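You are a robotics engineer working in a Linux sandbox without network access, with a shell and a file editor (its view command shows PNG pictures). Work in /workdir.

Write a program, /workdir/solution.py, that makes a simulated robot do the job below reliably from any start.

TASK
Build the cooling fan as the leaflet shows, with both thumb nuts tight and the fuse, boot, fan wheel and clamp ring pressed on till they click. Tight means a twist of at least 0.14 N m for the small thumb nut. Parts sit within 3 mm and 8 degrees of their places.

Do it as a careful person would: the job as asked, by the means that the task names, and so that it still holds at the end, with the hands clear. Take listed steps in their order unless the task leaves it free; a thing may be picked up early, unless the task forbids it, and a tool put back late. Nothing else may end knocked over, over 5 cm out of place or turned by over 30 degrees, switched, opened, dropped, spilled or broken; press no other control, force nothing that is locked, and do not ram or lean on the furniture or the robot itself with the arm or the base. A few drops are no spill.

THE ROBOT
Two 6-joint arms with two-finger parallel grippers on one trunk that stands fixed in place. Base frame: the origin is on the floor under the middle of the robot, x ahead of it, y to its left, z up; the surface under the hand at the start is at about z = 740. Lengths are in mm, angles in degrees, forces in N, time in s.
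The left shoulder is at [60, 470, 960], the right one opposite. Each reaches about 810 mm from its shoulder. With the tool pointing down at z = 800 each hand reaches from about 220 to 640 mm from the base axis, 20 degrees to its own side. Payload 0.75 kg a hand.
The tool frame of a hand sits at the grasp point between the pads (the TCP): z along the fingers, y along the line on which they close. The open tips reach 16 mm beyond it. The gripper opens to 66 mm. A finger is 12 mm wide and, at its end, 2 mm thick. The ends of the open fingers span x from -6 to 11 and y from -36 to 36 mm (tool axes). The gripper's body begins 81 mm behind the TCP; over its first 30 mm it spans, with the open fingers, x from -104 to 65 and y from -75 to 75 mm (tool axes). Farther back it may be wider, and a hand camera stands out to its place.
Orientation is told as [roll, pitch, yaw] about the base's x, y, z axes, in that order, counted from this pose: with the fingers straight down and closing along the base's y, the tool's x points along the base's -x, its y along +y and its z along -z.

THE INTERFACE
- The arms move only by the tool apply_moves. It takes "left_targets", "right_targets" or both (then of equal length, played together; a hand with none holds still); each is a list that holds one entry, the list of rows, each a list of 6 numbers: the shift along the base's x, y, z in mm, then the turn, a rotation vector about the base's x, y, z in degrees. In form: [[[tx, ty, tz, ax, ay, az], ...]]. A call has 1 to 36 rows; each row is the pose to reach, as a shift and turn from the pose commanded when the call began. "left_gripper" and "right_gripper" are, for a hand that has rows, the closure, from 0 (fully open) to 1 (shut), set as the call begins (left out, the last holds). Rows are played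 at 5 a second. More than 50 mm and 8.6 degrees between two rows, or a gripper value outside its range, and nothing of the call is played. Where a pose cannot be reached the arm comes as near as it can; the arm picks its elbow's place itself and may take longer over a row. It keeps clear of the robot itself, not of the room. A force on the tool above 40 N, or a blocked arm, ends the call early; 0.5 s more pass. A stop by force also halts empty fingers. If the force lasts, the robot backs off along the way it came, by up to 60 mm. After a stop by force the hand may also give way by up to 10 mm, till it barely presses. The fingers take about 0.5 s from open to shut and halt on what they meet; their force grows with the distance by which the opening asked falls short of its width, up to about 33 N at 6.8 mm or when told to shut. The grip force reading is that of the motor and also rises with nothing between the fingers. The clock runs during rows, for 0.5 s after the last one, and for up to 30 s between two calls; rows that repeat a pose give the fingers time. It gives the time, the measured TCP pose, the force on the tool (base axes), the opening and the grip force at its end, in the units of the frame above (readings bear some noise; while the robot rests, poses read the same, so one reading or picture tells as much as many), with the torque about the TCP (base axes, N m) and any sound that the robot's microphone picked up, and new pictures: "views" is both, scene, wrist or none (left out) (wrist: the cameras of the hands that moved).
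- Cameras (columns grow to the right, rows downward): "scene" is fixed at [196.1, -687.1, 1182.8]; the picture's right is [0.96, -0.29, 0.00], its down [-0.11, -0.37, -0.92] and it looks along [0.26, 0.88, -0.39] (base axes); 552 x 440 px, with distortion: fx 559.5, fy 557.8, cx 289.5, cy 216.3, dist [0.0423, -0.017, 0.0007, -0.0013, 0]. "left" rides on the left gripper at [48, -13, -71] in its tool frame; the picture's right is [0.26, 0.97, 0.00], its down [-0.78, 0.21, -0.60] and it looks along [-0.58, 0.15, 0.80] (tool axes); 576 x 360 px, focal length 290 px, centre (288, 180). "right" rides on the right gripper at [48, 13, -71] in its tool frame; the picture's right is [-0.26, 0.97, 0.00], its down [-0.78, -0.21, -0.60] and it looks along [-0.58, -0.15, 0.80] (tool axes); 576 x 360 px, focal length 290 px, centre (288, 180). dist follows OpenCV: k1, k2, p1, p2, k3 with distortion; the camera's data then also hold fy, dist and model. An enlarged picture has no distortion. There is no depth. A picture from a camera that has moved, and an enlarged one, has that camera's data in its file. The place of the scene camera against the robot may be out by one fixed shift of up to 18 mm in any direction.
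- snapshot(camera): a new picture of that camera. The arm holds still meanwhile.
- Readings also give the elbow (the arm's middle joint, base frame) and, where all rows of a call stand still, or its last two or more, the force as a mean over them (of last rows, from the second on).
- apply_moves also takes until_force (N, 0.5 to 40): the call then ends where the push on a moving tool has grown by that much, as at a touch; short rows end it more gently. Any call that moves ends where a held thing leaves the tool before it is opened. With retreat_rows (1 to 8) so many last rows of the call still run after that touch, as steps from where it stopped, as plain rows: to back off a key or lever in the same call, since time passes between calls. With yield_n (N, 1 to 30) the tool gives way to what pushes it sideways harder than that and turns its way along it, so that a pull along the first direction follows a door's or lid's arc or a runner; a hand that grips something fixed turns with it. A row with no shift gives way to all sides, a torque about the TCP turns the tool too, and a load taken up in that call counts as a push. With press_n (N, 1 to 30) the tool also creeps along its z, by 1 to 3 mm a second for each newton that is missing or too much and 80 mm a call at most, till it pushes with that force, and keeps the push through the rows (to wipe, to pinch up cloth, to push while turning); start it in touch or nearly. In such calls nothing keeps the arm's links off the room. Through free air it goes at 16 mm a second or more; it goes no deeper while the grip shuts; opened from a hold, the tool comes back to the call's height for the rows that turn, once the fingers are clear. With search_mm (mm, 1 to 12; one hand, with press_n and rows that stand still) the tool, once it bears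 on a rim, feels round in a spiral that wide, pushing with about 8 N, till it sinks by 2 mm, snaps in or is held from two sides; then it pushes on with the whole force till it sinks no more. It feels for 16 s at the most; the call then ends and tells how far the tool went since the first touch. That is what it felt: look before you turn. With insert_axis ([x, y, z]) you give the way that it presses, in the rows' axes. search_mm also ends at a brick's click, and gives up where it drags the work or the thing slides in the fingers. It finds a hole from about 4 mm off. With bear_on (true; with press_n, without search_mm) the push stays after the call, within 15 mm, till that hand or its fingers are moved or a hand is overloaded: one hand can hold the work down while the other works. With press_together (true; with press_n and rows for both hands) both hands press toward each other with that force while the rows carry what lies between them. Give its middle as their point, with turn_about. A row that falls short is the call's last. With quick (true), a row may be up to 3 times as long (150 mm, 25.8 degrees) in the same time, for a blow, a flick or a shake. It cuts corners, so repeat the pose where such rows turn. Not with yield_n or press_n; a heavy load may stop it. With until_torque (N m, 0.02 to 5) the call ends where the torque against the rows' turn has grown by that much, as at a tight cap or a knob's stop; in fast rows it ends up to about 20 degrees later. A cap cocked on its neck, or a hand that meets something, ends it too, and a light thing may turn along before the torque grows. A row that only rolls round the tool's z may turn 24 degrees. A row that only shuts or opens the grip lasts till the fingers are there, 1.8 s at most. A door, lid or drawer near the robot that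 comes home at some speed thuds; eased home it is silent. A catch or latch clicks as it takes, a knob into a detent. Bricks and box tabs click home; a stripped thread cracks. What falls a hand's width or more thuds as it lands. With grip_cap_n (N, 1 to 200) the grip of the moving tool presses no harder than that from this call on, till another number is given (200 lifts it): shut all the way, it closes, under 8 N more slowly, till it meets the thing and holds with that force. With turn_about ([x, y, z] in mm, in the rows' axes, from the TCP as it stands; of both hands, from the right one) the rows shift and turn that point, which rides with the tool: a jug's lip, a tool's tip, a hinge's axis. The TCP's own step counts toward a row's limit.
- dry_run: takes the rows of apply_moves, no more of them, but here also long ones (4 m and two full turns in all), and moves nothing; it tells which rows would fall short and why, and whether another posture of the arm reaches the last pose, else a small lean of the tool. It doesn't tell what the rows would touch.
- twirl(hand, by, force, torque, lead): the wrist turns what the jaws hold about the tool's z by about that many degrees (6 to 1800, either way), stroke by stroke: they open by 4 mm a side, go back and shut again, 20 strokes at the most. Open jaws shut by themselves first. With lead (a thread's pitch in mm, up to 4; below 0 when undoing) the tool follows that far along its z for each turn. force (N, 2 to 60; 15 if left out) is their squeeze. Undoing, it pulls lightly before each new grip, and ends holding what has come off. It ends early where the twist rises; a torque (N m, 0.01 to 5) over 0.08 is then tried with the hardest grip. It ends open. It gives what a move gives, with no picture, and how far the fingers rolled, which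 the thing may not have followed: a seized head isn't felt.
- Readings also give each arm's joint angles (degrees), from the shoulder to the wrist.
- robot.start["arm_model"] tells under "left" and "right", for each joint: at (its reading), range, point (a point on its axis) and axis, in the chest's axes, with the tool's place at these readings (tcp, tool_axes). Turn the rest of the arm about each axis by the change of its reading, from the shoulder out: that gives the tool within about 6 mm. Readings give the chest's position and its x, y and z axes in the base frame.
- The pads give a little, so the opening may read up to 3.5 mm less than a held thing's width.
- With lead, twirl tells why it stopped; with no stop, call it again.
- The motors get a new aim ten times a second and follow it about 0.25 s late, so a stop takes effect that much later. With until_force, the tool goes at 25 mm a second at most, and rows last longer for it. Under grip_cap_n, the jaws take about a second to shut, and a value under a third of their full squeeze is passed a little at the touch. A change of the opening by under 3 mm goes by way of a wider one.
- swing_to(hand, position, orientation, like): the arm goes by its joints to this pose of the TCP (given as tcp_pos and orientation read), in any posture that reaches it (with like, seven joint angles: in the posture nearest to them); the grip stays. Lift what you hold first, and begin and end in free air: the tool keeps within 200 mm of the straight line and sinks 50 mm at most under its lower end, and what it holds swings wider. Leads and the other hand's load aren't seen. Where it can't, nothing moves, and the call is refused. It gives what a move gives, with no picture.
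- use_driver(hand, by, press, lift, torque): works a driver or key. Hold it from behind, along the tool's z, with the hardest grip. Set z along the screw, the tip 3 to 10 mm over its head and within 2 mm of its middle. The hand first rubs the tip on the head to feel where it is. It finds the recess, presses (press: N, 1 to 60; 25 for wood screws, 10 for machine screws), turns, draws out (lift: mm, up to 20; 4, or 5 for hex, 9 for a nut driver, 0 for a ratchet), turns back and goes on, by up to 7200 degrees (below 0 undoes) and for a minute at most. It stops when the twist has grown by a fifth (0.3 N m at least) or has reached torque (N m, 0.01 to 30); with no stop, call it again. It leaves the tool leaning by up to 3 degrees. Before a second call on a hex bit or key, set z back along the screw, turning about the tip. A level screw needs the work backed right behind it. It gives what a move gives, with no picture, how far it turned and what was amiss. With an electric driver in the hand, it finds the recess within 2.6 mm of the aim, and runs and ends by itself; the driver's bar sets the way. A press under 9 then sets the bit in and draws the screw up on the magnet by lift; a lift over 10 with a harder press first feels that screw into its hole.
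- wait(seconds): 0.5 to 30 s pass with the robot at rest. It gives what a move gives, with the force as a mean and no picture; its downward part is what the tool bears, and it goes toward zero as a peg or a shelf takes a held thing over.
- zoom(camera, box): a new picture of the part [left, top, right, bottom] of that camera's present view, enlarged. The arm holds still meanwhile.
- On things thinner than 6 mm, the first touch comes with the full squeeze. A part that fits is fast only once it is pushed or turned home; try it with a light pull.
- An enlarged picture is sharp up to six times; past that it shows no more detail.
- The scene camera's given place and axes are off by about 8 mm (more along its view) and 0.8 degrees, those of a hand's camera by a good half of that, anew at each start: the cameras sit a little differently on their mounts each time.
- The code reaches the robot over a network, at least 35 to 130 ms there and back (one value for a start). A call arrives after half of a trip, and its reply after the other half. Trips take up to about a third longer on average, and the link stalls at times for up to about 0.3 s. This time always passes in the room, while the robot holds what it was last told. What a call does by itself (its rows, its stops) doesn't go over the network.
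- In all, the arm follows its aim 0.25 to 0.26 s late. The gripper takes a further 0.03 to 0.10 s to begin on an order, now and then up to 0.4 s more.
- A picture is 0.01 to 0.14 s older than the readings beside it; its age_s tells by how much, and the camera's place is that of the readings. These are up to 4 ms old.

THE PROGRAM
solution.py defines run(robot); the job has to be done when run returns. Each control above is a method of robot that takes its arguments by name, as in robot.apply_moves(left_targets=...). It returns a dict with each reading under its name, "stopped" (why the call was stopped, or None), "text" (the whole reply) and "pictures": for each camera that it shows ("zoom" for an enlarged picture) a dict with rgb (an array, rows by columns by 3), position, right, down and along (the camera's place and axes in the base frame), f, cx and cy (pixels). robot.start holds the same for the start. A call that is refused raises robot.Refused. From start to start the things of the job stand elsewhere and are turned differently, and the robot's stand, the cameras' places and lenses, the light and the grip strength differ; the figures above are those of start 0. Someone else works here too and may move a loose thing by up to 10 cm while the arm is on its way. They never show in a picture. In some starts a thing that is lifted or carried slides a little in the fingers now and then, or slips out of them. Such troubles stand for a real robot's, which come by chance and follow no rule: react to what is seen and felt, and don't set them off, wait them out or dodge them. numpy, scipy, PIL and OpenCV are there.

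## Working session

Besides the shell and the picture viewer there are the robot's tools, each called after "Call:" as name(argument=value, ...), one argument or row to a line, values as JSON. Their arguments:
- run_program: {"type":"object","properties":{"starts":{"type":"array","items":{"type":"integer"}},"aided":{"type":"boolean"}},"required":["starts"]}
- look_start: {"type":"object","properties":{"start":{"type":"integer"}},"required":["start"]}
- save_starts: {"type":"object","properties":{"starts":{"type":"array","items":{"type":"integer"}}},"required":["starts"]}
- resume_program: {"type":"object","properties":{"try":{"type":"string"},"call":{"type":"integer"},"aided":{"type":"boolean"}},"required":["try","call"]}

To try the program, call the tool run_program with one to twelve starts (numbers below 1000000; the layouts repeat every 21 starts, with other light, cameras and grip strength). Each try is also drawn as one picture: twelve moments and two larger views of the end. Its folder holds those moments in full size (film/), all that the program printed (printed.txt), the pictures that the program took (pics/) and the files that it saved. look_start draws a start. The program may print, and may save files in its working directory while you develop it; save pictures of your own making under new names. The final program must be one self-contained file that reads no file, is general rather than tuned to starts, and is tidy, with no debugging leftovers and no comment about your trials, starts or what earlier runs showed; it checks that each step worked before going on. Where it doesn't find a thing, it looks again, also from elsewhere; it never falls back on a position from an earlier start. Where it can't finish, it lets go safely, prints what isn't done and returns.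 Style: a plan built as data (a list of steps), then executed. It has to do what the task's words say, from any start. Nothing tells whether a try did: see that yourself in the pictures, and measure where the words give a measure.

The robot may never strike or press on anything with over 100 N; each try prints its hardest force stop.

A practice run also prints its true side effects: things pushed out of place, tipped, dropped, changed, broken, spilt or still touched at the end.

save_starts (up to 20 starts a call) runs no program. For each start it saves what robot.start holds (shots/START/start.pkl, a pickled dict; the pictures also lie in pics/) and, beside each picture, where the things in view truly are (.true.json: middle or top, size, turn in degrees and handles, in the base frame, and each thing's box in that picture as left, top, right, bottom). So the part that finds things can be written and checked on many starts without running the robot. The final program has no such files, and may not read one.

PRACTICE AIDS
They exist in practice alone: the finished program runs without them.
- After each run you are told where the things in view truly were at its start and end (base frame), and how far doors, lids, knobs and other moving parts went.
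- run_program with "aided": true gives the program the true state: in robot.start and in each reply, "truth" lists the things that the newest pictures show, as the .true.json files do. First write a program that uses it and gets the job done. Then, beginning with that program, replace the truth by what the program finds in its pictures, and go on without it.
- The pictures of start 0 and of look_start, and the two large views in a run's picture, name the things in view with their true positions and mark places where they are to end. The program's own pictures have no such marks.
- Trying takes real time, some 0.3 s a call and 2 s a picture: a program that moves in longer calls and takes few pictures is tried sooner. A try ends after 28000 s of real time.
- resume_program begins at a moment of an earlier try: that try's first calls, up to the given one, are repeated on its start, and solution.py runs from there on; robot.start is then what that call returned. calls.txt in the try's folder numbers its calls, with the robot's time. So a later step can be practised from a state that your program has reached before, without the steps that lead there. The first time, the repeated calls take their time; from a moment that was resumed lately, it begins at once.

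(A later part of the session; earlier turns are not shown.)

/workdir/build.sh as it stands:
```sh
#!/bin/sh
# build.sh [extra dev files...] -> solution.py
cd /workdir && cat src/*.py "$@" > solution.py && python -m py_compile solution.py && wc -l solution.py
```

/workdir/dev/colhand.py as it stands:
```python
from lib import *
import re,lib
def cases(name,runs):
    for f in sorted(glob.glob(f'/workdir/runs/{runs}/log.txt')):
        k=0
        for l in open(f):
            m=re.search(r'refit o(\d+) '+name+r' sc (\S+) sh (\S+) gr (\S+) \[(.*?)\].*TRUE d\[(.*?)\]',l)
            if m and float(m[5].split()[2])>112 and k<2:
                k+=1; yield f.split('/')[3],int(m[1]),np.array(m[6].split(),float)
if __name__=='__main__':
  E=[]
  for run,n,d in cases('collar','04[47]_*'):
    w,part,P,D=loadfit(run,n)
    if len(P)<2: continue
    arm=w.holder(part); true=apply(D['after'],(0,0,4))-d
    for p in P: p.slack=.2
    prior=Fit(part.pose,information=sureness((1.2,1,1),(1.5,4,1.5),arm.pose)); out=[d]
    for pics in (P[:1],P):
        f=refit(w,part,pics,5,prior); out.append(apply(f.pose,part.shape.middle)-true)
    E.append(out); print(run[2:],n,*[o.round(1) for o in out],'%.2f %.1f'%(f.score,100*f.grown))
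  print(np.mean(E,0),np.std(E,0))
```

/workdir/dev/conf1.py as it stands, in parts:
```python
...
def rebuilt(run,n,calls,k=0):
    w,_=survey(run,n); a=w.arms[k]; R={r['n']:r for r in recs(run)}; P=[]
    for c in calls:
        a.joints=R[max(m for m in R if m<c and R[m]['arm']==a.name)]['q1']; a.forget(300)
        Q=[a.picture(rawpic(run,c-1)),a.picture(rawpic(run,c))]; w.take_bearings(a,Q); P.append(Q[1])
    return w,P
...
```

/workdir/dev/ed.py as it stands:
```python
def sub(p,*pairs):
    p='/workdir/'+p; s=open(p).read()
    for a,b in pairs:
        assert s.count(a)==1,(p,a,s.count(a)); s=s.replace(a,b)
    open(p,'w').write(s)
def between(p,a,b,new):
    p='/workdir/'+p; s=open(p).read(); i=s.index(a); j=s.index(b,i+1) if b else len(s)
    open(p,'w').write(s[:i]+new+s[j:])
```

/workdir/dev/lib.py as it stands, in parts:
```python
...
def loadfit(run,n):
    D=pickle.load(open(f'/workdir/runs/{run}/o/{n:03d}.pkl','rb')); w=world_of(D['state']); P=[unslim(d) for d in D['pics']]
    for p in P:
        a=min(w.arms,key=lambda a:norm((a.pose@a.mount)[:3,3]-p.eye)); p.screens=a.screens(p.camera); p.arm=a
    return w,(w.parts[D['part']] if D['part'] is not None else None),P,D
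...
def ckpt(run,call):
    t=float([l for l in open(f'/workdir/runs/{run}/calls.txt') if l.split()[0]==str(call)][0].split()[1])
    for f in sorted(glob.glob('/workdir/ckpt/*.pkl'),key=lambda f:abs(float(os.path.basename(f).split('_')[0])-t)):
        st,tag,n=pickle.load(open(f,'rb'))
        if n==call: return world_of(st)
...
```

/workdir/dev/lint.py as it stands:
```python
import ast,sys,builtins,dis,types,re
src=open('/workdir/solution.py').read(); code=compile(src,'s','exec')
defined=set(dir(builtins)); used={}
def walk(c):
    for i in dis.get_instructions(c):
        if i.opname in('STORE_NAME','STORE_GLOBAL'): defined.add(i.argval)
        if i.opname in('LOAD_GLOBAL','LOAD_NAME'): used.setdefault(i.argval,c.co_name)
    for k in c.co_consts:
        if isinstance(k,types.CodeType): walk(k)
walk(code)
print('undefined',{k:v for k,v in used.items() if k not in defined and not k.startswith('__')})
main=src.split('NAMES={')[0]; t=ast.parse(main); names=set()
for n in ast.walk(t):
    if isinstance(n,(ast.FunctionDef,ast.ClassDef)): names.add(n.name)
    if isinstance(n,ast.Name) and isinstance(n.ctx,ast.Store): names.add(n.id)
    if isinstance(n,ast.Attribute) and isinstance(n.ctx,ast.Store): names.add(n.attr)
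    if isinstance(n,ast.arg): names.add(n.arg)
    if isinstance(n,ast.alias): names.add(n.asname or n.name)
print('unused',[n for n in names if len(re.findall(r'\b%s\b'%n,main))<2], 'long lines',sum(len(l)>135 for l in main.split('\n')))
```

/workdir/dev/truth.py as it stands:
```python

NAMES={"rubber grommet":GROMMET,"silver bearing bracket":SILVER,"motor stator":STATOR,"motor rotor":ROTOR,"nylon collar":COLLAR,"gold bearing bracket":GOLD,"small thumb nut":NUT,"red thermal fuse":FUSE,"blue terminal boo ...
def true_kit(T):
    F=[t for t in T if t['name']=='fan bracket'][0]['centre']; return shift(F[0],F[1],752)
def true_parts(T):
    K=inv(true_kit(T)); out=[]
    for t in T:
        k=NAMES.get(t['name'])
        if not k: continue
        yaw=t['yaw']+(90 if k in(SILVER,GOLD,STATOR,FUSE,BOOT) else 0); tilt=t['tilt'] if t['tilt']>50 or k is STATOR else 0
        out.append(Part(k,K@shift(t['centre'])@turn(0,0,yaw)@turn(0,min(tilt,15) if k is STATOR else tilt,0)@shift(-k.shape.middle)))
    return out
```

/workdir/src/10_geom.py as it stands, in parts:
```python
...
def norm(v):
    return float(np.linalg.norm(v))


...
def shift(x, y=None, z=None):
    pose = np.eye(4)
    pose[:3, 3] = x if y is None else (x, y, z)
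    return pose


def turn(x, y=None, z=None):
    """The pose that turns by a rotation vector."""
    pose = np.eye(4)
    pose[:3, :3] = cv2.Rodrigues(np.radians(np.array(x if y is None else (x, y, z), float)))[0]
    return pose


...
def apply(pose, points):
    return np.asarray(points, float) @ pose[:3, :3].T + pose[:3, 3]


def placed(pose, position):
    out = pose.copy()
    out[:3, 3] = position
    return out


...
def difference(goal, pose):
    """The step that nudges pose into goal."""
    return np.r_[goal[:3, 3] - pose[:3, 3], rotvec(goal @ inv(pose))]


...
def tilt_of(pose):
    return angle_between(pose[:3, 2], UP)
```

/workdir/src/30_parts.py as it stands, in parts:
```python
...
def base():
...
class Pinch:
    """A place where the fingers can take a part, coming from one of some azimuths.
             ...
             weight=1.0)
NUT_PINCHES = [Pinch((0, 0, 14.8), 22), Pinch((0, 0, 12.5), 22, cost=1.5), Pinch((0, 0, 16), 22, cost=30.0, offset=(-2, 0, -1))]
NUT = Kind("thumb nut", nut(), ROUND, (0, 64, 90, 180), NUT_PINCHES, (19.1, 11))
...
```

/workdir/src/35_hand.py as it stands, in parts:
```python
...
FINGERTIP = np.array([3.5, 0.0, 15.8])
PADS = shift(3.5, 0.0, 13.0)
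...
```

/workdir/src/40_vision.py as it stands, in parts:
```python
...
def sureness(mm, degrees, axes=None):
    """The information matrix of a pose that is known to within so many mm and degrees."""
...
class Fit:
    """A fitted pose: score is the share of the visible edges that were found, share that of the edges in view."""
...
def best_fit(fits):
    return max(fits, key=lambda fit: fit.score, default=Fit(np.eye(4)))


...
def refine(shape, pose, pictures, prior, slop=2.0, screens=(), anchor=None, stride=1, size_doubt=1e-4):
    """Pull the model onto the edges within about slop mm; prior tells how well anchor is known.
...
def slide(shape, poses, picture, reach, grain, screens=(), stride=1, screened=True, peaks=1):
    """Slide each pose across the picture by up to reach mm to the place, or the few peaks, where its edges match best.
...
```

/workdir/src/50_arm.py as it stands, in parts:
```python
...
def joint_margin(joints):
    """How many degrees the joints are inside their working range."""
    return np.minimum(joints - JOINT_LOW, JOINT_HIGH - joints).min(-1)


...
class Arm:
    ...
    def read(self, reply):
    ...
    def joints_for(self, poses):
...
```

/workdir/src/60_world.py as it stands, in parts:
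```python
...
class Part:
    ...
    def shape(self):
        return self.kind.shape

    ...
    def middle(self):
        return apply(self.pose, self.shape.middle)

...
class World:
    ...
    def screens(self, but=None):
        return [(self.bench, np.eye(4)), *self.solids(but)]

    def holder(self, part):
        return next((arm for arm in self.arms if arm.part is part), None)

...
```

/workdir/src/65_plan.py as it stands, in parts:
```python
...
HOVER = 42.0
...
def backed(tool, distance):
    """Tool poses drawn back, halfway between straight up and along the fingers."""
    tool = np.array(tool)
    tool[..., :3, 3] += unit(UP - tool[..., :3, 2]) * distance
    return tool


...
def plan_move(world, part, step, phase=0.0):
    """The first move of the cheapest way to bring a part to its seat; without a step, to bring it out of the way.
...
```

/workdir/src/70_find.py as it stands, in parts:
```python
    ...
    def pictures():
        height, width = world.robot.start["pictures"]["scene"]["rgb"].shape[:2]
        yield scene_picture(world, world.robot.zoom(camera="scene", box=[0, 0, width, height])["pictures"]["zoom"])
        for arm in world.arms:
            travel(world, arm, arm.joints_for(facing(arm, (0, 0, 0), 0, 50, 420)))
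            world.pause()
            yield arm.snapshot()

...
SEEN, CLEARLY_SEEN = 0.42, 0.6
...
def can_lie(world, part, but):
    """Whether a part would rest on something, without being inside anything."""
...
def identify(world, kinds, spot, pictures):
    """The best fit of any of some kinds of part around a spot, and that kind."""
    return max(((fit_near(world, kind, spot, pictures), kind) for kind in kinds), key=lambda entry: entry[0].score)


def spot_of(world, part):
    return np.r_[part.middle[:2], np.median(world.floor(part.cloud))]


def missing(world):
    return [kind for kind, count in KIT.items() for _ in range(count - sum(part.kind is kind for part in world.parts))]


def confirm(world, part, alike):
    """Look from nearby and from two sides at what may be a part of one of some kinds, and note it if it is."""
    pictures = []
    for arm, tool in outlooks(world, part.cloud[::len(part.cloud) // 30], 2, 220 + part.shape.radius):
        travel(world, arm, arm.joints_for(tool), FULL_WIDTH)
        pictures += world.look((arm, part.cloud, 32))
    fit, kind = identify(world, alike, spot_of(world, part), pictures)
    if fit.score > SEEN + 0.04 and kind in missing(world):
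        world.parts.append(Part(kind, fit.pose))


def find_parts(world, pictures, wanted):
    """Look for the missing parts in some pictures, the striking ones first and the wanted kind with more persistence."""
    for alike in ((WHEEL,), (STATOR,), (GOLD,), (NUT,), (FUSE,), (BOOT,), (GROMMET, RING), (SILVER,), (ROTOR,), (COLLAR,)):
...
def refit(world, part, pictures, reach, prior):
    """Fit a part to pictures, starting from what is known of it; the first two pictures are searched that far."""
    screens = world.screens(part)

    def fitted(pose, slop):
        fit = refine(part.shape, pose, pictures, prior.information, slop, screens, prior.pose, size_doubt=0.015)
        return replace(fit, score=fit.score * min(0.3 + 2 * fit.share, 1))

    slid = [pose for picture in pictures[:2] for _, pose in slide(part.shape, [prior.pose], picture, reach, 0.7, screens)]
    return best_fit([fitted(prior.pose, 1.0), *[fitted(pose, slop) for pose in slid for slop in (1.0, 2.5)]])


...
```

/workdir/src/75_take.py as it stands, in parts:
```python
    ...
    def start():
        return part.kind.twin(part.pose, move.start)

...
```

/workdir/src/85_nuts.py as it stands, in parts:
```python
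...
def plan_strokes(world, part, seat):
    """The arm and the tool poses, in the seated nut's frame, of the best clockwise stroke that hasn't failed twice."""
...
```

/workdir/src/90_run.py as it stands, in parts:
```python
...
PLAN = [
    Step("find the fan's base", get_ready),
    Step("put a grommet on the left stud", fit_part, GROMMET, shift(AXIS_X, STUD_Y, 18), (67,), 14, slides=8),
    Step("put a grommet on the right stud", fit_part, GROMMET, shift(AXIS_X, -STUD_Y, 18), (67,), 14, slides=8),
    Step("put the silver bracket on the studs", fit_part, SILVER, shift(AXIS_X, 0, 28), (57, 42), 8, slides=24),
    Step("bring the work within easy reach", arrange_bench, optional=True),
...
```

```bash
cd /workdir/dev; export OMP_NUM_THREADS=1; python - <<'EOF' | sed -E 's/ +/ /g'
from colhand import *
for run,n,d in cases('collar','04[47]_*'):
    if (run[2:],n) not in (('4_start69',39),('4_start69',40),('4_start74',46),('4_start78',46),('4_start81',51),('7_start101',41),('7_start103',66),('7_start103',67)): continue
    w,part,P,D=loadfit(run,n)
    arm=w.holder(part); true=apply(D['after'],(0,0,4))-d
    for p in P: p.slack=.2
    prior=Fit(part.pose,information=sureness((1.2,1,1),(1.5,4,1.5),arm.pose)); scr=w.screens(part)
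    slid=[pose for picture in P[:2] for _,pose in slide(part.shape,[prior.pose],picture,5,.7,scr)]
    print(run[2:],n,'prior',(part.middle-true).round(1),end=' ')
    for pose,slop in [(prior.pose,1.)]+[(p,s) for p in slid for s in (1,2.5)]:
        f=refine(part.shape,pose,P,prior.information,slop,scr,prior.pose,size_doubt=.015); e=difference(f.pose,prior.pose)
        print('| %.1f %.2f g%.1f x%.0f'%((apply(f.pose,part.shape.middle)-true)[2],f.score,100*f.grown,e@prior.information@e),end=' ')
    print()
EOF
```

```text
4_start69 39 prior [-1. 1.3 1.2] | 0.6 0.73 g-2.5 x1 | 0.6 0.74 g-2.3 x1 | 0.6 0.74 g-2.7 x1 | 2.8 0.56 g3.3 x23 | 3.0 0.76 g-4.2 x4 
4_start69 40 prior [-0.8 1. 1.6] | 1.1 0.71 g-2.0 x0 | 1.1 0.72 g-1.9 x0 | 1.4 0.73 g4.6 x0 | 3.2 0.73 g-3.6 x3 | 3.1 0.73 g-3.5 x3 
4_start74 46 prior [-0.2 3.3 4.1] | 4.2 0.59 g-1.4 x0 | 4.2 0.59 g-1.4 x0 | 2.6 0.52 g-5.9 x6 | 1.2 0.59 g-2.7 x16 | 1.2 0.59 g-2.6 x16 
4_start78 46 prior [ 1.8 -2.4 2.7] | 2.1 0.64 g-2.0 x1 | 2.1 0.64 g-2.0 x1 | 2.1 0.54 g-3.1 x2 | 2.1 0.63 g-2.0 x1 | 2.0 0.55 g-4.5 x3 
4_start81 51 prior [-0.2 -0. 1.6] | 1.1 0.73 g0.5 x0 | 1.1 0.73 g0.5 x0 | 1.5 0.68 g-1.4 x2 | 2.6 0.73 g-2.2 x4 | 2.6 0.73 g-2.2 x4 
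7_start101 41 prior [-0.2 -0.5 1.4] | 0.9 0.72 g-0.9 x1 | 3.0 0.72 g-2.5 x3 | 3.2 0.72 g-3.4 x4 | 3.2 0.73 g-3.5 x5 | 3.3 0.71 g-3.5 x5 
7_start103 66 prior [-0.8 1.2 1.7] | 1.2 0.73 g1.0 x1 | 1.2 0.73 g1.0 x1 | 1.2 0.73 g1.4 x1 | 3.5 0.73 g-4.0 x12 | 1.3 0.74 g2.5 x3 
7_start103 67 prior [-3.6 1.4 4. ] | 4.6 0.72 g-4.4 x1 | 4.6 0.73 g-4.4 x1 | 3.0 0.72 g-2.5 x1 | 3.1 0.71 g-2.5 x1 | 3.1 0.72 g-2.5 x1 
```

```bash
cd /workdir; python - <<EOF
exec(open('/workdir/dev/ed.py').read())
sub('src/70_find.py',
('''    slid = [pose for picture in pictures[:2] for _, pose in slide(part.shape, [prior.pose], picture, reach, 0.7, screens)]
    return best_fit([fitted(prior.pose, 1.0), *[fitted(pose, slop) for pose in slid for slop in (1.0, 2.5)]])
''','''    def credit(fit):
        change = difference(fit.pose, prior.pose)
        return fit.score - min(change @ prior.information @ change + (fit.grown / 0.015) ** 2, 12) / 250

    slid = [pose for picture in pictures[:2] for _, pose in slide(part.shape, [prior.pose], picture, reach, 0.7, screens)]
    return max([fitted(prior.pose, 1.0), *[fitted(pose, slop) for pose in slid for slop in (1.0, 2.5)]], key=credit)
'''),
('''    fit, kind = identify(world, alike, spot_of(world, part), pictures)
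    if fit.score > SEEN + 0.04 and kind in missing(world):
        world.parts.append(Part(kind, fit.pose))
''','''    fit, kind = identify(world, alike, spot_of(world, part), pictures)
    if fit.score <= SEEN + 0.04 and part.middle[2] > 25:
        half_hidden = refit(world, part, pictures, 5, Fit(part.pose, information=sureness(4, 8)))
        fit, kind = replace(half_hidden, score=half_hidden.score - 0.14), part.kind
    if fit.score > SEEN + 0.04 and kind in missing(world) and can_lie(world, Part(kind, fit.pose), None):
        world.parts.append(Part(kind, fit.pose))
'''))
sub('src/30_parts.py',
('''NUT_PINCHES = [Pinch((0, 0, 14.8), 22), Pinch((0, 0, 12.5), 22, cost=1.5), Pinch((0, 0, 16), 22, cost=30.0, offset=(-2, 0, -1))]''',
'''NUT_PINCHES = [Pinch((0, 0, 14.8), 22), Pinch((0, 0, 12.5), 22, cost=1.5), Pinch((0, 0, 16), 22, cost=30.0, offset=(-2, 0, -1)),
               Pinch((0, 0, 2), 13, cost=30.0)]'''))
EOF
cd dev; export OMP_NUM_THREADS=1; python colhand.py | tail -5;  python - <<EOF
from conf1 import *
run='047_start86'
w,P1=rebuilt(run,1076,(1061,),1); w,P2=rebuilt(run,1076,(1066,),0)
part=Part(NUT,shift(-31,7,74)@turn(180,0,0)@shift(-NUT.shape.middle))
f=refit(w,part,P1+P2,5,Fit(part.pose,information=sureness(4,8))); print(f.score)
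part.pose=f.pose; w.parts.append(part); t=time.time()
m=plan_move(w,part,PLAN[11]); print(m and (m.arm.name,m.hold.pinch,m.is_last,tilt_of(m.start@m.hold.pose),tilt_of(m.end)),time.time()-t)
print(PADS,FINGERTIP)
EOF
```

```text
[[-0.03  0.31  1.28]
 [ 0.01  0.28  1.29]
 [ 0.21  0.25  1.11]] [[1.38 1.36 0.94]
 [1.43 1.14 0.8 ]
 [1.35 1.05 0.78]]
0.6824057554901941
('right', Pinch(point=(0, 0, 2), width=13, azimuths=(0,), cost=30.0, offset=(0, 0, 0), roll=0.0), False, 125.28375177863876, 90.0) 15.693979740142822
[[ 1.   0.   0.   3.5]
 [ 0.   1.   0.   0. ]
 [ 0.   0.   1.  13. ]
 [ 0.   0.   0.   1. ]] [ 3.5  0.  15.8]
```

```bash
cd /workdir; for s in 101 104 89; do grep -E "FEEL|refit o... collar|TROUBLE|STEP [78]" runs/047_start$s/log.txt | sed -E 's/^\[([0-9]+) [0-9]+ [0-9]+\]/\1/; s/ +/ /g; s/moved.*TRUE/TRUE/; s/yaw [-0-9.]+ //' | cut -c1-130 | awk '/STEP 7/{p=1} /STEP 8/{p=0} p' | head -18; done
```

```text
444 STEP 7 put the collar on the shaft
449 refit o036 collar sc 0.83 sh 1.00 gr -1.3 [-252.2 19.9 -11.7] tilt 9 [-5.9 -6.9] TRUE d[1. 1. 0.] T0 Y-51 z[-12. -4.]
449 TROUBLE Trouble('the collar lies otherwise than it seemed') ['carry_out', 'action', 'fit_part', 'pick', 'grasp', 'look']
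455 refit o037 collar sc 0.84 sh 1.00 gr -0.2 [-254.2 19.4 -11.3] tilt 4 [ 0.4 -3.8] TRUE d[-0. 1. 1.] T0 Y-51 z[-12. -4.]
458 refit o038 collar sc 0.88 sh 1.00 gr 2.1 [-253.9 19.3 -11.3] tilt 0 [0. 0.1] TRUE d[0. 1. 1.] T0 Y-51 z[-12. -4.]
469 refit o039 collar sc 0.78 sh 0.81 gr 1.2 [-255.3 20.2 25.5] tilt 4 [-1.9 -4. ] TRUE d[-0. 2. 1.] T0 Y-51 z[25. 33.]
475 refit o040 collar sc 0.73 sh 0.81 gr 1.8 [-11.1 1. 134.3] tilt 1 [-0.7 -0.6] TRUE d[-0. -1. 0.] T5 Y34 z[133. 142.]
480 refit o041 collar sc 0.75 sh 0.80 gr -1.5 [-11.6 0.8 120.8] tilt 1 [ 0.9 -1.1] TRUE d[-1. -0. 3.] T4 Y34 z[117. 127.]
490 FEEL [ 1.1 -0.8 58.1] -> [ 1.6 -1.1 58. -0.6 -0.6 0. ] F [-6. 5. 9.]
496 refit o042 collar sc 0.74 sh 0.80 gr -0.4 [-11.6 -0.3 118.3] tilt 3 [ 2.5 -1.5] TRUE d[-0. -0. 3.] T2 Y34 z[115. 124.]
501 FEEL [ 0.2 0.5 55.1] -> [-1.5 0.5 50.4 0. 0.1 0. ] F [-7. 6. -0.]
505 refit o043 collar sc 0.71 sh 0.76 gr -1.0 [-13.2 1. 100.9] tilt 2 [ 1.8 -0.2] TRUE d[-1. -0. 3.] T4 Y30 z[ 97. 107.]
518 refit o044 collar sc 0.85 sh 0.90 gr 3.3 [-12.1 0.4 56.8] tilt 1 [1. 0.9] TRUE d[-0. 0. -0.] T2 Y30 z[56. 65.]
478 STEP 7 put the collar on the shaft
483 refit o041 collar sc 0.89 sh 1.00 gr 1.5 [ 28.4 106.4 1.5] tilt 2 [-1.4 1.2] TRUE d[-1. 1. 2.] T0 Y-157 z[0. 8.]
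486 refit o042 collar sc 0.88 sh 1.00 gr 1.3 [ 28.5 106.3 1.3] tilt 2 [-1.6 1.4] TRUE d[-1. 1. 1.] T0 Y-157 z[0. 8.]
495 refit o043 collar sc 0.80 sh 0.90 gr 2.7 [ 26. 107. 33.3] tilt 2 [ 0.4 -1.9] TRUE d[-2. 2. 1.] T1 Y-161 z[31. 40.]
504 refit o044 collar sc 0.79 sh 0.83 gr 6.4 [-32.6 -17.6 135. ] tilt 1 [-0.3 -0.6] TRUE d[1. 0. 1.] T2 Y-144 z[133. 142.]
510 refit o045 collar sc 0.80 sh 0.85 gr 4.5 [-34.6 -15.9 119.4] tilt 1 [-0.3 1.2] TRUE d[1. 0. 0.] T1 Y-144 z[118. 127.]
517 FEEL [ 0.1 -0.8 56.5] -> [-0.2 -1. 56.1 -0.8 -0.4 0. ] F [-6. 7. 4.]
523 refit o046 collar sc 0.77 sh 0.89 gr 4.2 [-32.7 -13.9 118.9] tilt 1 [0. 1.1] TRUE d[1. 1. 1.] T1 Y-145 z[118. 126.]
533 refit o047 collar sc 0.78 sh 0.85 gr 5.1 [-34.5 -16.6 103.3] tilt 1 [0.4 0.5] TRUE d[2. 0. 0.] T1 Y-146 z[102. 111.]
546 refit o048 collar sc 0.82 sh 0.91 gr 2.7 [-34.6 -15.6 56.9] tilt 3 [-2.4 0.8] TRUE d[ 1. 0. -0.] T1 Y-147 z[56. 65.]
558 STEP 7 put the collar on the shaft
598 refit o053 collar sc 0.14 sh 1.00 gr 1.2 [ 100. -227.6 8. ] tilt 68 [35.8 39.1] TRUE d[ 86. -536. 18.] T0 Y98 z[-12. -4.]
598 TROUBLE Trouble("the collar isn't where it was") ['carry_out', 'action', 'fit_part', 'pick', 'grasp', 'look', 'keep_in_sight']
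652 refit o061 collar sc 0.84 sh 1.00 gr 3.2 [ 19.1 312.1 -11. ] tilt 0 [-0.1 0. ] TRUE d[2. 1. 1.] T0 Y98 z[-12. -4.]
655 refit o062 collar sc 0.88 sh 1.00 gr 2.2 [ 17.9 312.2 -10.1] tilt 1 [-1.1 0.5] TRUE d[1. 1. 2.] T0 Y98 z[-12. -4.]
667 refit o063 collar sc 0.74 sh 0.85 gr 1.3 [ 14.6 313.8 22. ] tilt 1 [0.4 0.7] TRUE d[1. 2. 2.] T1 Y98 z[20. 29.]
675 refit o064 collar sc 0.75 sh 0.85 gr 3.5 [-51.1 -4.8 134.8] tilt 1 [0.6 0.5] TRUE d[-2. 0. 1.] T1 Y105 z[134. 142.]
681 refit o065 collar sc 0.74 sh 0.85 gr 3.7 [-50.6 -4.7 116.6] tilt 0 [0.5 0. ] TRUE d[-2. 0. 1.] T2 Y105 z[116. 125.]
689 refit o066 collar sc 0.73 sh 0.84 gr 3.7 [-50.5 -3.5 103.5] tilt 2 [ 2.3 -0.2] TRUE d[-1. 0. 0.] T2 Y104 z[103. 112.]
702 refit o067 collar sc 0.82 sh 0.91 gr 3.5 [-49.7 -4.4 56.8] tilt 1 [-1.3 0.7] TRUE d[-2. -0. -0.] T0 Y104 z[56. 65.]
```

```bash
cd /workdir
./build.sh dev/truth.py dev/harness.py; python dev/lint.py | head; nproc; free -m; cat /sys/fs/cgroup/memory.max; df -h /workdir | tail -1; cd dev; export OMP_NUM_THREADS=1; python - <<EOF
from lib import *
w=ckpt('047_start104',867); step=PLAN[12]; seat=w.base@step.seat
nut=min((p for p in w.parts if p.kind is NUT),key=lambda p:norm(p.middle-seat[:3,3]))
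for k in (0,2,4,6):
  nut.vain_tries=k; arm,arc=plan_strokes(w,nut,seat); print(arm.name,len(arc),180-tilt_of(arc[0]),joint_margin(arm.joints_for(backed(placed(seat,nut.pose[:3,3])@arc[0],HOVER))))
EOF
(timeout 280 python det1.py 047_start89 2>&1 | tail -4 | cut -c1-400) & (timeout 280 python det1.py 047_start103 2>&1 | tail -4| cut -c1-400) & wait
```

```text
3059 solution.py
undefined {}
unused [] long lines 0
2
               total        used        free      shared  buff/cache   available
Mem:            3984         427        3078          13         772        3557
Swap:              0           0           0
/dev/vda        252G   12G   71G  14% /
right 18 25.000000000245763 9.047466239630637
right 17 20.000000000314856 4.012889571804472
right 18 30.000000000198497 12.872503520220796
right 16 15.000000000427661 5.493089961643811
  File "/workdir/dev/det1.py", line 10, in <module>
    w,P,T=dict(sets())[s](); t0=time.time(); DBG.clear(); find_parts(w,P,GROMMET); msg=[]; lo=(9,''); hi=(0,'')
          ~~~~~~~~~~~~^^^
KeyError: '047_start89'
  File "/workdir/dev/det1.py", line 10, in <module>
    w,P,T=dict(sets())[s](); t0=time.time(); DBG.clear(); find_parts(w,P,GROMMET); msg=[]; lo=(9,''); hi=(0,'')
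          ~~~~~~~~~~~~^^^
KeyError: '047_start103'cat: /sys/fs/cgroup/memory.max: No such file or directory
```

```bash
cd /workdir; grep -h END runs/047_*/log.txt; rm -f /tmp/abort; (for i in $(seq 1 400); do free -m | awk '/Mem/{print $3}'; sleep 10; done > /tmp/mem.txt 2>&1 &)
```

```text
[1086 1331 2209] END sim 1444 pic 164 cpu 274
[1482 1838 2985] END sim 1937 pic 215 cpu 467
[903 1174 1847] END sim 1164 pic 143 cpu 237
[1298 1719 2539] END sim 1698 pic 203 cpu 318
[2046 2192 3271] END sim 1673 pic 465 cpu 803
[1187 1490 2271] END sim 1535 pic 175 cpu 265
[1312 1804 2760] END sim 1728 pic 225 cpu 458
[1192 1540 2401] END sim 1621 pic 182 cpu 285
```

Call:
run_program(
  starts=[105,112,113,115,117,118,125,107,123,116],
  aided=true,
)

```text
start 105: the program ran to its end; ended at 1581 s after 1284 calls; force stops 0; side effects: none; picture: runs/048_start105/film.png
truly, at the start (base frame, mm): rubber grommet middle [341.0, 375.0, 745.0], turned -12.0 degrees; rubber grommet middle [273.0, 372.0, 745.0], turned -56.0 degrees; silver bearing bracket middle [404.0, 267.0, 758.0], turned -134.0 degrees; motor stator middle [570.0, 418.0, 765.0], turned -119.0 degrees; motor rotor middle [619.0, 202.0, 793.0], turned 175.0 degrees; nylon collar middle [487.0, 434.0, 744.0], turned 128.0 degrees; gold bearing bracket middle [406.0, 97.0, 762.0], turned 75.0 degrees; small thumb nut middle [326.0, -149.0, 749.0], turned -47.0 degrees; small thumb nut middle [587.0, -55.0, 761.0], turned -121.0 degrees; red thermal fuse middle [404.0, -228.0, 748.0], turned -15.0 degrees; blue terminal boot middle [613.0, 32.0, 760.0], turned 100.0 degrees; fan wheel middle [511.0, -193.0, 761.0], turned -176.0 degrees; clamp ring middle [300.0, -5.0, 744.0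], turned 11.0 degrees; fan bracket middle [512.0, 110.0, 794.0], turned -90.0 degrees; fan job board middle [505.0, 110.0, 752.0], turned -90.0 degrees
truly, at the end (base frame, mm): rubber grommet middle [501.0, 142.0, 775.0], turned -28.0 degrees; rubber grommet middle [500.0, 78.0, 775.0], turned 61.0 degrees; silver bearing bracket middle [501.0, 109.0, 786.0], turned 90.0 degrees; motor stator middle [517.0, 109.0, 803.0], turned -90.0 degrees; motor rotor middle [501.0, 109.0, 823.0], turned 155.0 degrees; nylon collar middle [500.0, 110.0, 813.0], turned 64.0 degrees; gold bearing bracket middle [500.0, 110.0, 818.0], turned 90.0 degrees; small thumb nut middle [500.0, 78.0, 835.0], turned -23.0 degrees; small thumb nut middle [501.0, 142.0, 835.0], turned -132.0 degrees; red thermal fuse middle [538.0, 120.0, 824.0], turned 89.0 degrees; blue terminal boot middle [538.0, 98.0, 824.0], turned 90.0 degrees; fan wheel middle [500.0, 109.0, 863.0], turned -85.0 degrees; clamp ring middle [500.0, 109.0, 879.0], turned 10.0 degrees; fan bracket middle [512.0, 110.0, 794.0], turned -90.0 degrees; fan job board middle [505.0, 110.0, 752.0], turned -90.0 degrees
built

start 112: the program ran to its end; ended at 1559 s after 1234 calls; force stops 0; side effects: none; picture: runs/048_start112/film.png
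truly, at the start (base frame, mm): rubber grommet middle [442.0, 192.0, 757.0], turned 92.0 degrees; rubber grommet middle [485.0, 141.0, 757.0], turned 31.0 degrees; silver bearing bracket middle [605.0, 312.0, 754.0], turned 108.0 degrees; motor stator middle [399.0, 78.0, 762.0], turned 74.0 degrees; motor rotor middle [606.0, 220.0, 793.0], turned 97.0 degrees; nylon collar middle [333.0, -55.0, 744.0], turned -137.0 degrees; gold bearing bracket middle [436.0, -190.0, 762.0], turned 88.0 degrees; small thumb nut middle [507.0, -265.0, 761.0], turned 131.0 degrees; small thumb nut middle [477.0, -135.0, 761.0], turned -178.0 degrees; red thermal fuse middle [434.0, -267.0, 760.0], turned -176.0 degrees; blue terminal boot middle [579.0, -90.0, 760.0], turned -24.0 degrees; fan wheel middle [645.0, -252.0, 772.0], turned -126.0 degrees; clamp ring middle [320.0, 14.0, 744.0], turned 105.0 degrees; fan bracket middle [562.0, 10.0, 794.0], turned -90.0 degrees; fan job board middle [555.0, 10.0, 752.0], turned -90.0 degrees
truly, at the end (base frame, mm): rubber grommet middle [532.0, -5.0, 775.0], turned -149.0 degrees; rubber grommet middle [521.0, 58.0, 775.0], turned 49.0 degrees; silver bearing bracket middle [526.0, 27.0, 786.0], turned 99.0 degrees; motor stator middle [542.0, 30.0, 803.0], turned -81.0 degrees; motor rotor middle [526.0, 27.0, 823.0], turned 73.0 degrees; nylon collar middle [526.0, 27.0, 813.0], turned -87.0 degrees; gold bearing bracket middle [526.0, 27.0, 818.0], turned 99.0 degrees; small thumb nut middle [521.0, 58.0, 835.0], turned -174.0 degrees; small thumb nut middle [531.0, -5.0, 835.0], turned -51.0 degrees; red thermal fuse middle [561.0, 44.0, 824.0], turned -82.0 degrees; blue terminal boot middle [565.0, 23.0, 824.0], turned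 -84.0 degrees; fan wheel middle [526.0, 26.0, 863.0], turned -73.0 degrees; clamp ring middle [526.0, 26.0, 879.0], turned 149.0 degrees; fan bracket middle [538.0, 29.0, 794.0], turned -80.0 degrees; fan job board middle [555.0, 10.0, 752.0], turned -90.0 degrees
built

start 113: the program ran to its end; ended at 1473 s after 1086 calls; force stops 0; side effects: none; picture: runs/048_start113/film.png
truly, at the start (base frame, mm): rubber grommet middle [407.0, -23.0, 757.0], turned -171.0 degrees; rubber grommet middle [619.0, 18.0, 757.0], turned -3.0 degrees; silver bearing bracket middle [371.0, 253.0, 758.0], turned -92.0 degrees; motor stator middle [489.0, 211.0, 770.0], turned -122.0 degrees; motor rotor middle [327.0, 123.0, 781.0], turned 159.0 degrees; nylon collar middle [308.0, 72.0, 744.0], turned 127.0 degrees; gold bearing bracket middle [324.0, 6.0, 750.0], turned -163.0 degrees; small thumb nut middle [396.0, 14.0, 761.0], turned -88.0 degrees; small thumb nut middle [337.0, -208.0, 749.0], turned 99.0 degrees; red thermal fuse middle [351.0, -124.0, 748.0], turned -12.0 degrees; blue terminal boot middle [430.0, -310.0, 748.0], turned -54.0 degrees; fan wheel middle [609.0, -244.0, 772.0], turned -84.0 degrees; clamp ring middle [398.0, -235.0, 756.0], turned -24.0 degrees; fan bracket middle [512.0, 10.0, 794.0], turned -90.0 degrees; fan job board middle [505.0, 10.0, 752.0], turned -90.0 degrees
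truly, at the end (base frame, mm): rubber grommet middle [500.0, 42.0, 775.0], turned -173.0 degrees; rubber grommet middle [500.0, -22.0, 775.0], turned 38.0 degrees; silver bearing bracket middle [500.0, 10.0, 786.0], turned 90.0 degrees; motor stator middle [516.0, 11.0, 803.0], turned -89.0 degrees; motor rotor middle [500.0, 10.0, 823.0], turned -170.0 degrees; nylon collar middle [499.0, 10.0, 813.0], turned 102.0 degrees; gold bearing bracket middle [500.0, 11.0, 818.0], turned 90.0 degrees; small thumb nut middle [500.0, 42.0, 835.0], turned -116.0 degrees; small thumb nut middle [500.0, -22.0, 835.0], turned 114.0 degrees; red thermal fuse middle [537.0, 22.0, 824.0], turned -90.0 degrees; blue terminal boot middle [537.0, 0.0, 824.0], turned -89.0 degrees; fan wheel middle [499.0, 11.0, 863.0], turned -81.0 degrees; clamp ring middle [499.0, 11.0, 879.0], turned 50.0 degrees; fan bracket middle [512.0, 10.0, 794.0], turned -90.0 degrees; fan job board middle [505.0, 10.0, 752.0], turned -90.0 degrees
built

start 115: the program ran to its end; ended at 1540 s after 1189 calls; force stops 0; side effects: none; picture: runs/048_start115/film.png
truly, at the start (base frame, mm): rubber grommet middle [295.0, -35.0, 745.0], turned -123.0 degrees; rubber grommet middle [464.0, 371.0, 745.0], turned 11.0 degrees; silver bearing bracket middle [331.0, 268.0, 752.0], turned -175.0 degrees; motor stator middle [474.0, 215.0, 770.0], turned -89.0 degrees; motor rotor middle [404.0, 316.0, 781.0], turned -127.0 degrees; nylon collar middle [557.0, 352.0, 744.0], turned 140.0 degrees; gold bearing bracket middle [404.0, -4.0, 762.0], turned 110.0 degrees; small thumb nut middle [615.0, 16.0, 761.0], turned 83.0 degrees; small thumb nut middle [444.0, -266.0, 761.0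], turned -60.0 degrees; red thermal fuse middle [403.0, -137.0, 760.0], turned 88.0 degrees; blue terminal boot middle [346.0, -273.0, 748.0], turned 39.0 degrees; fan wheel middle [570.0, -190.0, 772.0], turned -90.0 degrees; clamp ring middle [405.0, 115.0, 756.0], turned -161.0 degrees; fan bracket middle [512.0, 10.0, 794.0], turned -90.0 degrees; fan job board middle [505.0, 10.0, 752.0], turned -90.0 degrees; fan leaflet middle [765.0, 151.0, 873.0], turned -90.0 degrees
truly, at the end (base frame, mm): rubber grommet middle [501.0, 41.0, 775.0], turned -144.0 degrees; rubber grommet middle [501.0, -22.0, 775.0], turned 84.0 degrees; silver bearing bracket middle [501.0, 10.0, 786.0], turned -90.0 degrees; motor stator middle [518.0, 9.0, 803.0], turned -91.0 degrees; motor rotor middle [501.0, 10.0, 823.0], turned 171.0 degrees; nylon collar middle [501.0, 9.0, 813.0], turned 154.0 degrees; gold bearing bracket middle [501.0, 10.0, 818.0], turned 90.0 degrees; small thumb nut middle [501.0, -22.0, 835.0], turned 130.0 degrees; small thumb nut middle [501.0, 42.0, 835.0], turned 99.0 degrees; red thermal fuse middle [539.0, 20.0, 824.0], turned 91.0 degrees; blue terminal boot middle [538.0, -2.0, 824.0], turned -91.0 degrees; fan wheel middle [500.0, 10.0, 863.0], turned -84.0 degrees; clamp ring middle [500.0, 10.0, 879.0], turned -145.0 degrees; fan bracket middle [513.0, 10.0, 794.0], turned -90.0 degrees; fan job board middle [505.0, 10.0, 752.0], turned -90.0 degrees
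built

start 117: the program ran to its end; ended at 1381 s after 1105 calls; force stops 0; side effects: none; picture: runs/048_start117/film.png
truly, at the start (base frame, mm): rubber grommet middle [373.0, 172.0, 757.0], turned -76.0 degrees; rubber grommet middle [629.0, 206.0, 757.0], turned -29.0 degrees; silver bearing bracket middle [402.0, 312.0, 758.0], turned 76.0 degrees; motor stator middle [488.0, 361.0, 761.0], turned 90.0 degrees; motor rotor middle [510.0, -95.0, 793.0], turned -14.0 degrees; nylon collar middle [593.0, 383.0, 744.0], turned -156.0 degrees; gold bearing bracket middle [376.0, -169.0, 762.0], turned 89.0 degrees; small thumb nut middle [611.0, 48.0, 761.0], turned -24.0 degrees; small thumb nut middle [452.0, 178.0, 761.0], turned 71.0 degrees; red thermal fuse middle [412.0, -31.0, 760.0], turned -106.0 degrees; blue terminal boot middle [448.0, -275.0, 748.0], turned -77.0 degrees; fan wheel middle [570.0, -207.0, 772.0], turned 166.0 degrees; clamp ring middle [578.0, -71.0, 756.0], turned -173.0 degrees; fan bracket middle [512.0, 60.0, 794.0], turned -90.0 degrees; fan job board middle [505.0, 60.0, 752.0], turned -90.0 degrees
truly, at the end (base frame, mm): rubber grommet middle [498.0, 88.0, 775.0], turned -71.0 degrees; rubber grommet middle [496.0, 24.0, 775.0], turned -48.0 degrees; silver bearing bracket middle [497.0, 56.0, 786.0], turned -91.0 degrees; motor stator middle [515.0, 56.0, 803.0], turned -90.0 degrees; motor rotor middle [497.0, 56.0, 823.0], turned -30.0 degrees; nylon collar middle [497.0, 56.0, 813.0], turned 158.0 degrees; gold bearing bracket middle [497.0, 56.0, 818.0], turned -92.0 degrees; small thumb nut middle [497.0, 24.0, 835.0], turned -9.0 degrees; small thumb nut middle [498.0, 88.0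, 835.0], turned 26.0 degrees; red thermal fuse middle [536.0, 67.0, 825.0], turned -94.0 degrees; blue terminal boot middle [535.0, 45.0, 824.0], turned 89.0 degrees; fan wheel middle [497.0, 56.0, 863.0], turned 133.0 degrees; clamp ring middle [497.0, 56.0, 879.0], turned -161.0 degrees; fan bracket middle [509.0, 56.0, 794.0], turned -91.0 degrees; fan job board middle [505.0, 60.0, 752.0], turned -90.0 degrees
truly, parts that move: second window handle turns from 0 (shut) to 90 (open) degrees: 0 at the start, 0 to 0 on the way, 0 at the end
built

start 118: the program ran to its end; ended at 1445 s after 1108 calls; force stops 0; side effects: none; picture: runs/048_start118/film.png
truly, at the start (base frame, mm): rubber grommet middle [407.0, 337.0, 757.0], turned 22.0 degrees; rubber grommet middle [615.0, 115.0, 757.0], turned -113.0 degrees; silver bearing bracket middle [334.0, 86.0, 753.0], turned 160.0 degrees; motor stator middle [595.0, 359.0, 762.0], turned -11.0 degrees; motor rotor middle [513.0, 289.0, 793.0], turned 165.0 degrees; nylon collar middle [614.0, 67.0, 756.0], turned 171.0 degrees; gold bearing bracket middle [423.0, -72.0, 762.0], turned -179.0 degrees; small thumb nut middle [371.0, 233.0, 761.0], turned -14.0 degrees; small thumb nut middle [392.0, 154.0, 761.0], turned 43.0 degrees; red thermal fuse middle [395.0, 11.0, 760.0], turned -154.0 degrees; blue terminal boot middle [527.0, -45.0, 760.0], turned 173.0 degrees; fan wheel middle [434.0, -167.0, 772.0], turned 73.0 degrees; clamp ring middle [315.0, 0.0, 744.0], turned 82.0 degrees; fan bracket middle [512.0, 60.0, 794.0], turned -90.0 degrees; fan job board middle [505.0, 60.0, 752.0], turned -90.0 degrees
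truly, at the end (base frame, mm): rubber grommet middle [500.0, 27.0, 775.0], turned -48.0 degrees; silver bearing bracket middle [500.0, 60.0, 786.0], turned -90.0 degrees; motor stator middle [517.0, 60.0, 803.0], turned -91.0 degrees; motor rotor middle [500.0, 60.0, 823.0], turned 141.0 degrees; nylon collar middle [500.0, 60.0, 813.0], turned -154.0 degrees; gold bearing bracket middle [500.0, 60.0, 818.0], turned -90.0 degrees; small thumb nut middle [500.0, 28.0, 835.0], turned -16.0 degrees; small thumb nut middle [500.0, 92.0, 835.0], turned 9.0 degrees; red thermal fuse middle [538.0, 70.0, 824.0], turned -91.0 degrees; blue terminal boot middle [538.0, 48.0, 824.0], turned 87.0 degrees; fan wheel middle [500.0, 60.0, 863.0], turned -12.0 degrees; clamp ring middle [500.0, 60.0, 879.0], turned 117.0 degrees; fan bracket middle [512.0, 60.0, 794.0], turned -90.0 degrees; fan job board middle [505.0, 60.0, 752.0], turned -90.0 degrees
truly, parts that move: second window handle turns from 0 (shut) to 90 (open) degrees: 0 at the start, 0 to 0 on the way, 0 at the end
built

start 125: the program ran to its end; ended at 1690 s after 1249 calls; force stops 0; side effects: none; picture: runs/048_start125/film.png
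truly, at the start (base frame, mm): rubber grommet middle [515.0, 136.0, 757.0], turned -22.0 degrees; rubber grommet middle [387.0, 147.0, 745.0], turned -91.0 degrees; silver bearing bracket middle [444.0, -61.0, 758.0], turned -78.0 degrees; motor stator middle [374.0, 270.0, 758.0], turned -112.0 degrees; motor rotor middle [506.0, -161.0, 793.0], turned 24.0 degrees; nylon collar middle [591.0, 65.0, 756.0], turned -157.0 degrees; gold bearing bracket middle [366.0, -139.0, 750.0], turned 166.0 degrees; small thumb nut middle [362.0, -185.0, 749.0], turned 85.0 degrees; small thumb nut middle [360.0, 0.0, 749.0], turned -52.0 degrees; red thermal fuse middle [554.0, -208.0, 760.0], turned -90.0 degrees; blue terminal boot middle [407.0, -238.0, 748.0], turned -97.0 degrees; fan wheel middle [600.0, -316.0, 772.0], turned 12.0 degrees; clamp ring middle [401.0, -181.0, 749.0], turned -96.0 degrees; fan bracket middle [562.0, -40.0, 794.0], turned -90.0 degrees; fan job board middle [555.0, -40.0, 752.0], turned -90.0 degrees
truly, at the end (base frame, mm): rubber grommet middle [535.0, -24.0, 775.0], turned 9.0 degrees; rubber grommet middle [528.0, -87.0, 775.0], turned -110.0 degrees; silver bearing bracket middle [532.0, -55.0, 786.0], turned -96.0 degrees; motor stator middle [548.0, -57.0, 803.0], turned -96.0 degrees; motor rotor middle [531.0, -55.0, 823.0], turned 34.0 degrees; nylon collar middle [531.0, -55.0, 813.0], turned -177.0 degrees; gold bearing bracket middle [531.0, -55.0, 818.0], turned 84.0 degrees; small thumb nut middle [528.0, -87.0, 835.0], turned 41.0 degrees; small thumb nut middle [535.0, -24.0, 835.0], turned -79.0 degrees; red thermal fuse middle [570.0, -48.0, 824.0], turned -92.0 degrees; blue terminal boot middle [568.0, -70.0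, 824.0], turned -98.0 degrees; fan wheel middle [532.0, -55.0, 863.0], turned 58.0 degrees; clamp ring middle [531.0, -55.0, 879.0], turned 148.0 degrees; fan bracket middle [543.0, -57.0, 794.0], turned -96.0 degrees; fan job board middle [555.0, -40.0, 752.0], turned -90.0 degrees
truly, parts that move: second window handle turns from 0 (shut) to 90 (open) degrees: 0 at the start, 0 to 0 on the way, 0 at the end
built

start 107: the program ran to its end; ended at 1791 s after 1372 calls; force stops 0; side effects: none; picture: runs/048_start107/film.png
truly, at the start (base frame, mm): rubber grommet middle [600.0, 209.0, 757.0], turned 4.0 degrees; rubber grommet middle [517.0, 204.0, 757.0], turned 82.0 degrees; silver bearing bracket middle [491.0, 2.0, 758.0], turned 12.0 degrees; motor stator middle [434.0, 81.0, 762.0], turned 85.0 degrees; motor rotor middle [654.0, 262.0, 781.0], turned -177.0 degrees; nylon collar middle [577.0, -184.0, 756.0], turned 27.0 degrees; gold bearing bracket middle [501.0, -71.0, 762.0], turned -105.0 degrees; small thumb nut middle [501.0, -365.0, 749.0], turned -30.0 degrees; small thumb nut middle [414.0, -55.0, 749.0], turned 85.0 degrees; red thermal fuse middle [612.0, -151.0, 760.0], turned 4.0 degrees; blue terminal boot middle [618.0, -345.0, 748.0], turned 157.0 degrees; fan wheel middle [502.0, -285.0, 772.0], turned -1.0 degrees; clamp ring middle [453.0, -172.0, 749.0], turned 86.0 degrees; fan bracket middle [612.0, -40.0, 794.0], turned -90.0 degrees; fan job board middle [605.0, -40.0, 752.0], turned -90.0 degrees
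truly, at the end (base frame, mm): rubber grommet middle [575.0, -25.0, 775.0], turned 15.0 degrees; rubber grommet middle [559.0, -87.0, 775.0], turned -10.0 degrees; silver bearing bracket middle [567.0, -56.0, 786.0], turned 75.0 degrees; motor stator middle [583.0, -60.0, 803.0], turned -105.0 degrees; motor rotor middle [567.0, -56.0, 823.0], turned -170.0 degrees; nylon collar middle [567.0, -56.0, 813.0], turned 39.0 degrees; gold bearing bracket middle [567.0, -56.0, 818.0], turned -105.0 degrees; small thumb nut middle [559.0, -87.0, 835.0], turned -78.0 degrees; small thumb nut middle [575.0, -25.0, 835.0], turned 26.0 degrees; red thermal fuse middle [606.0, -55.0, 824.0], turned -102.0 degrees; blue terminal boot middle [600.0, -76.0, 824.0], turned 75.0 degrees; fan wheel middle [566.0, -56.0, 862.0], turned -28.0 degrees; clamp ring middle [566.0, -56.0, 879.0], turned -114.0 degrees; fan bracket middle [579.0, -59.0, 794.0], turned -105.0 degrees; fan job board middle [605.0, -40.0, 752.0], turned -90.0 degrees
built

start 123: the program ran to its end; ended at 1662 s after 1298 calls; force stops 0; side effects: none; picture: runs/048_start123/film.png
truly, at the start (base frame, mm): rubber grommet middle [491.0, 205.0, 757.0], turned 35.0 degrees; rubber grommet middle [637.0, 250.0, 757.0], turned 157.0 degrees; silver bearing bracket middle [594.0, 378.0, 758.0], turned 35.0 degrees; motor stator middle [415.0, 220.0, 758.0], turned -83.0 degrees; motor rotor middle [398.0, 319.0, 755.0], turned -87.0 degrees; nylon collar middle [419.0, -41.0, 744.0], turned -16.0 degrees; gold bearing bracket middle [514.0, 23.0, 762.0], turned 91.0 degrees; small thumb nut middle [419.0, 138.0, 749.0], turned -153.0 degrees; small thumb nut middle [620.0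, -139.0, 761.0], turned 2.0 degrees; red thermal fuse middle [457.0, 149.0, 748.0], turned 32.0 degrees; blue terminal boot middle [521.0, 82.0, 760.0], turned -142.0 degrees; fan wheel middle [727.0, -145.0, 772.0], turned 21.0 degrees; clamp ring middle [357.0, -35.0, 744.0], turned -49.0 degrees; fan bracket middle [612.0, 110.0, 794.0], turned -90.0 degrees; fan job board middle [605.0, 110.0, 752.0], turned -90.0 degrees
truly, at the end (base frame, mm): rubber grommet middle [581.0, 98.0, 775.0], turned -3.0 degrees; rubber grommet middle [569.0, 162.0, 775.0], turned 137.0 degrees; silver bearing bracket middle [575.0, 131.0, 786.0], turned -79.0 degrees; motor stator middle [591.0, 134.0, 803.0], turned -79.0 degrees; motor rotor middle [575.0, 130.0, 823.0], turned 65.0 degrees; nylon collar middle [575.0, 130.0, 813.0], turned 16.0 degrees; gold bearing bracket middle [574.0, 130.0, 818.0], turned 101.0 degrees; small thumb nut middle [568.0, 162.0, 835.0], turned 172.0 degrees; small thumb nut middle [581.0, 99.0, 835.0], turned 3.0 degrees; red thermal fuse middle [609.0, 149.0, 824.0], turned -81.0 degrees; blue terminal boot middle [614.0, 127.0, 824.0], turned 96.0 degrees; fan wheel middle [575.0, 130.0, 863.0], turned 70.0 degrees; clamp ring middle [575.0, 130.0, 879.0], turned -18.0 degrees; fan bracket middle [586.0, 133.0, 794.0], turned -78.0 degrees; fan job board middle [605.0, 110.0, 752.0], turned -90.0 degrees
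truly, parts that move: second window handle turns from 0 (shut) to 90 (open) degrees: 0 at the start, 0 to 0 on the way, 0 at the end
built

start 116: the program ran to its end; ended at 1596 s after 1229 calls; force stops 0; side effects: none; picture: runs/048_start116/film.png
truly, at the start (base frame, mm): rubber grommet middle [329.0, -99.0, 745.0], turned -116.0 degrees; rubber grommet middle [533.0, 208.0, 757.0], turned 72.0 degrees; silver bearing bracket middle [498.0, 317.0, 753.0], turned -85.0 degrees; motor stator middle [339.0, 230.0, 762.0], turned 86.0 degrees; motor rotor middle [479.0, -127.0, 793.0], turned -74.0 degrees; nylon collar middle [328.0, -8.0, 744.0], turned -99.0 degrees; gold bearing bracket middle [440.0, -274.0, 758.0], turned -55.0 degrees; small thumb nut middle [384.0, -321.0, 749.0], turned -162.0 degrees; small thumb nut middle [609.0, -47.0, 761.0], turned -72.0 degrees; red thermal fuse middle [398.0, -29.0, 760.0], turned -113.0 degrees; blue terminal boot middle [412.0, 55.0, 760.0], turned -76.0 degrees; fan wheel middle [570.0, -266.0, 772.0], turned 111.0 degrees; clamp ring middle [336.0, -46.0, 744.0], turned -133.0 degrees; fan bracket middle [512.0, 10.0, 794.0], turned -90.0 degrees; fan job board middle [505.0, 10.0, 752.0], turned -90.0 degrees
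truly, at the end (base frame, mm): rubber grommet middle [500.0, -22.0, 775.0], turned -91.0 degrees; rubber grommet middle [500.0, 41.0, 775.0], turned 82.0 degrees; silver bearing bracket middle [500.0, 9.0, 786.0], turned 89.0 degrees; motor stator middle [517.0, 10.0, 803.0], turned -90.0 degrees; motor rotor middle [500.0, 9.0, 823.0], turned -61.0 degrees; nylon collar middle [500.0, 9.0, 813.0], turned -89.0 degrees; gold bearing bracket middle [500.0, 10.0, 818.0], turned 90.0 degrees; small thumb nut middle [500.0, -23.0, 835.0], turned -49.0 degrees; small thumb nut middle [500.0, 41.0, 835.0], turned -107.0 degrees; red thermal fuse middle [537.0, 21.0, 824.0], turned -90.0 degrees; blue terminal boot middle [537.0, -1.0, 824.0], turned -93.0 degrees; fan wheel middle [500.0, 10.0, 863.0], turned 131.0 degrees; clamp ring middle [500.0, 9.0, 879.0], turned 94.0 degrees; fan bracket middle [512.0, 9.0, 794.0], turned -90.0 degrees; fan job board middle [505.0, 10.0, 752.0], turned -90.0 degrees
built
```

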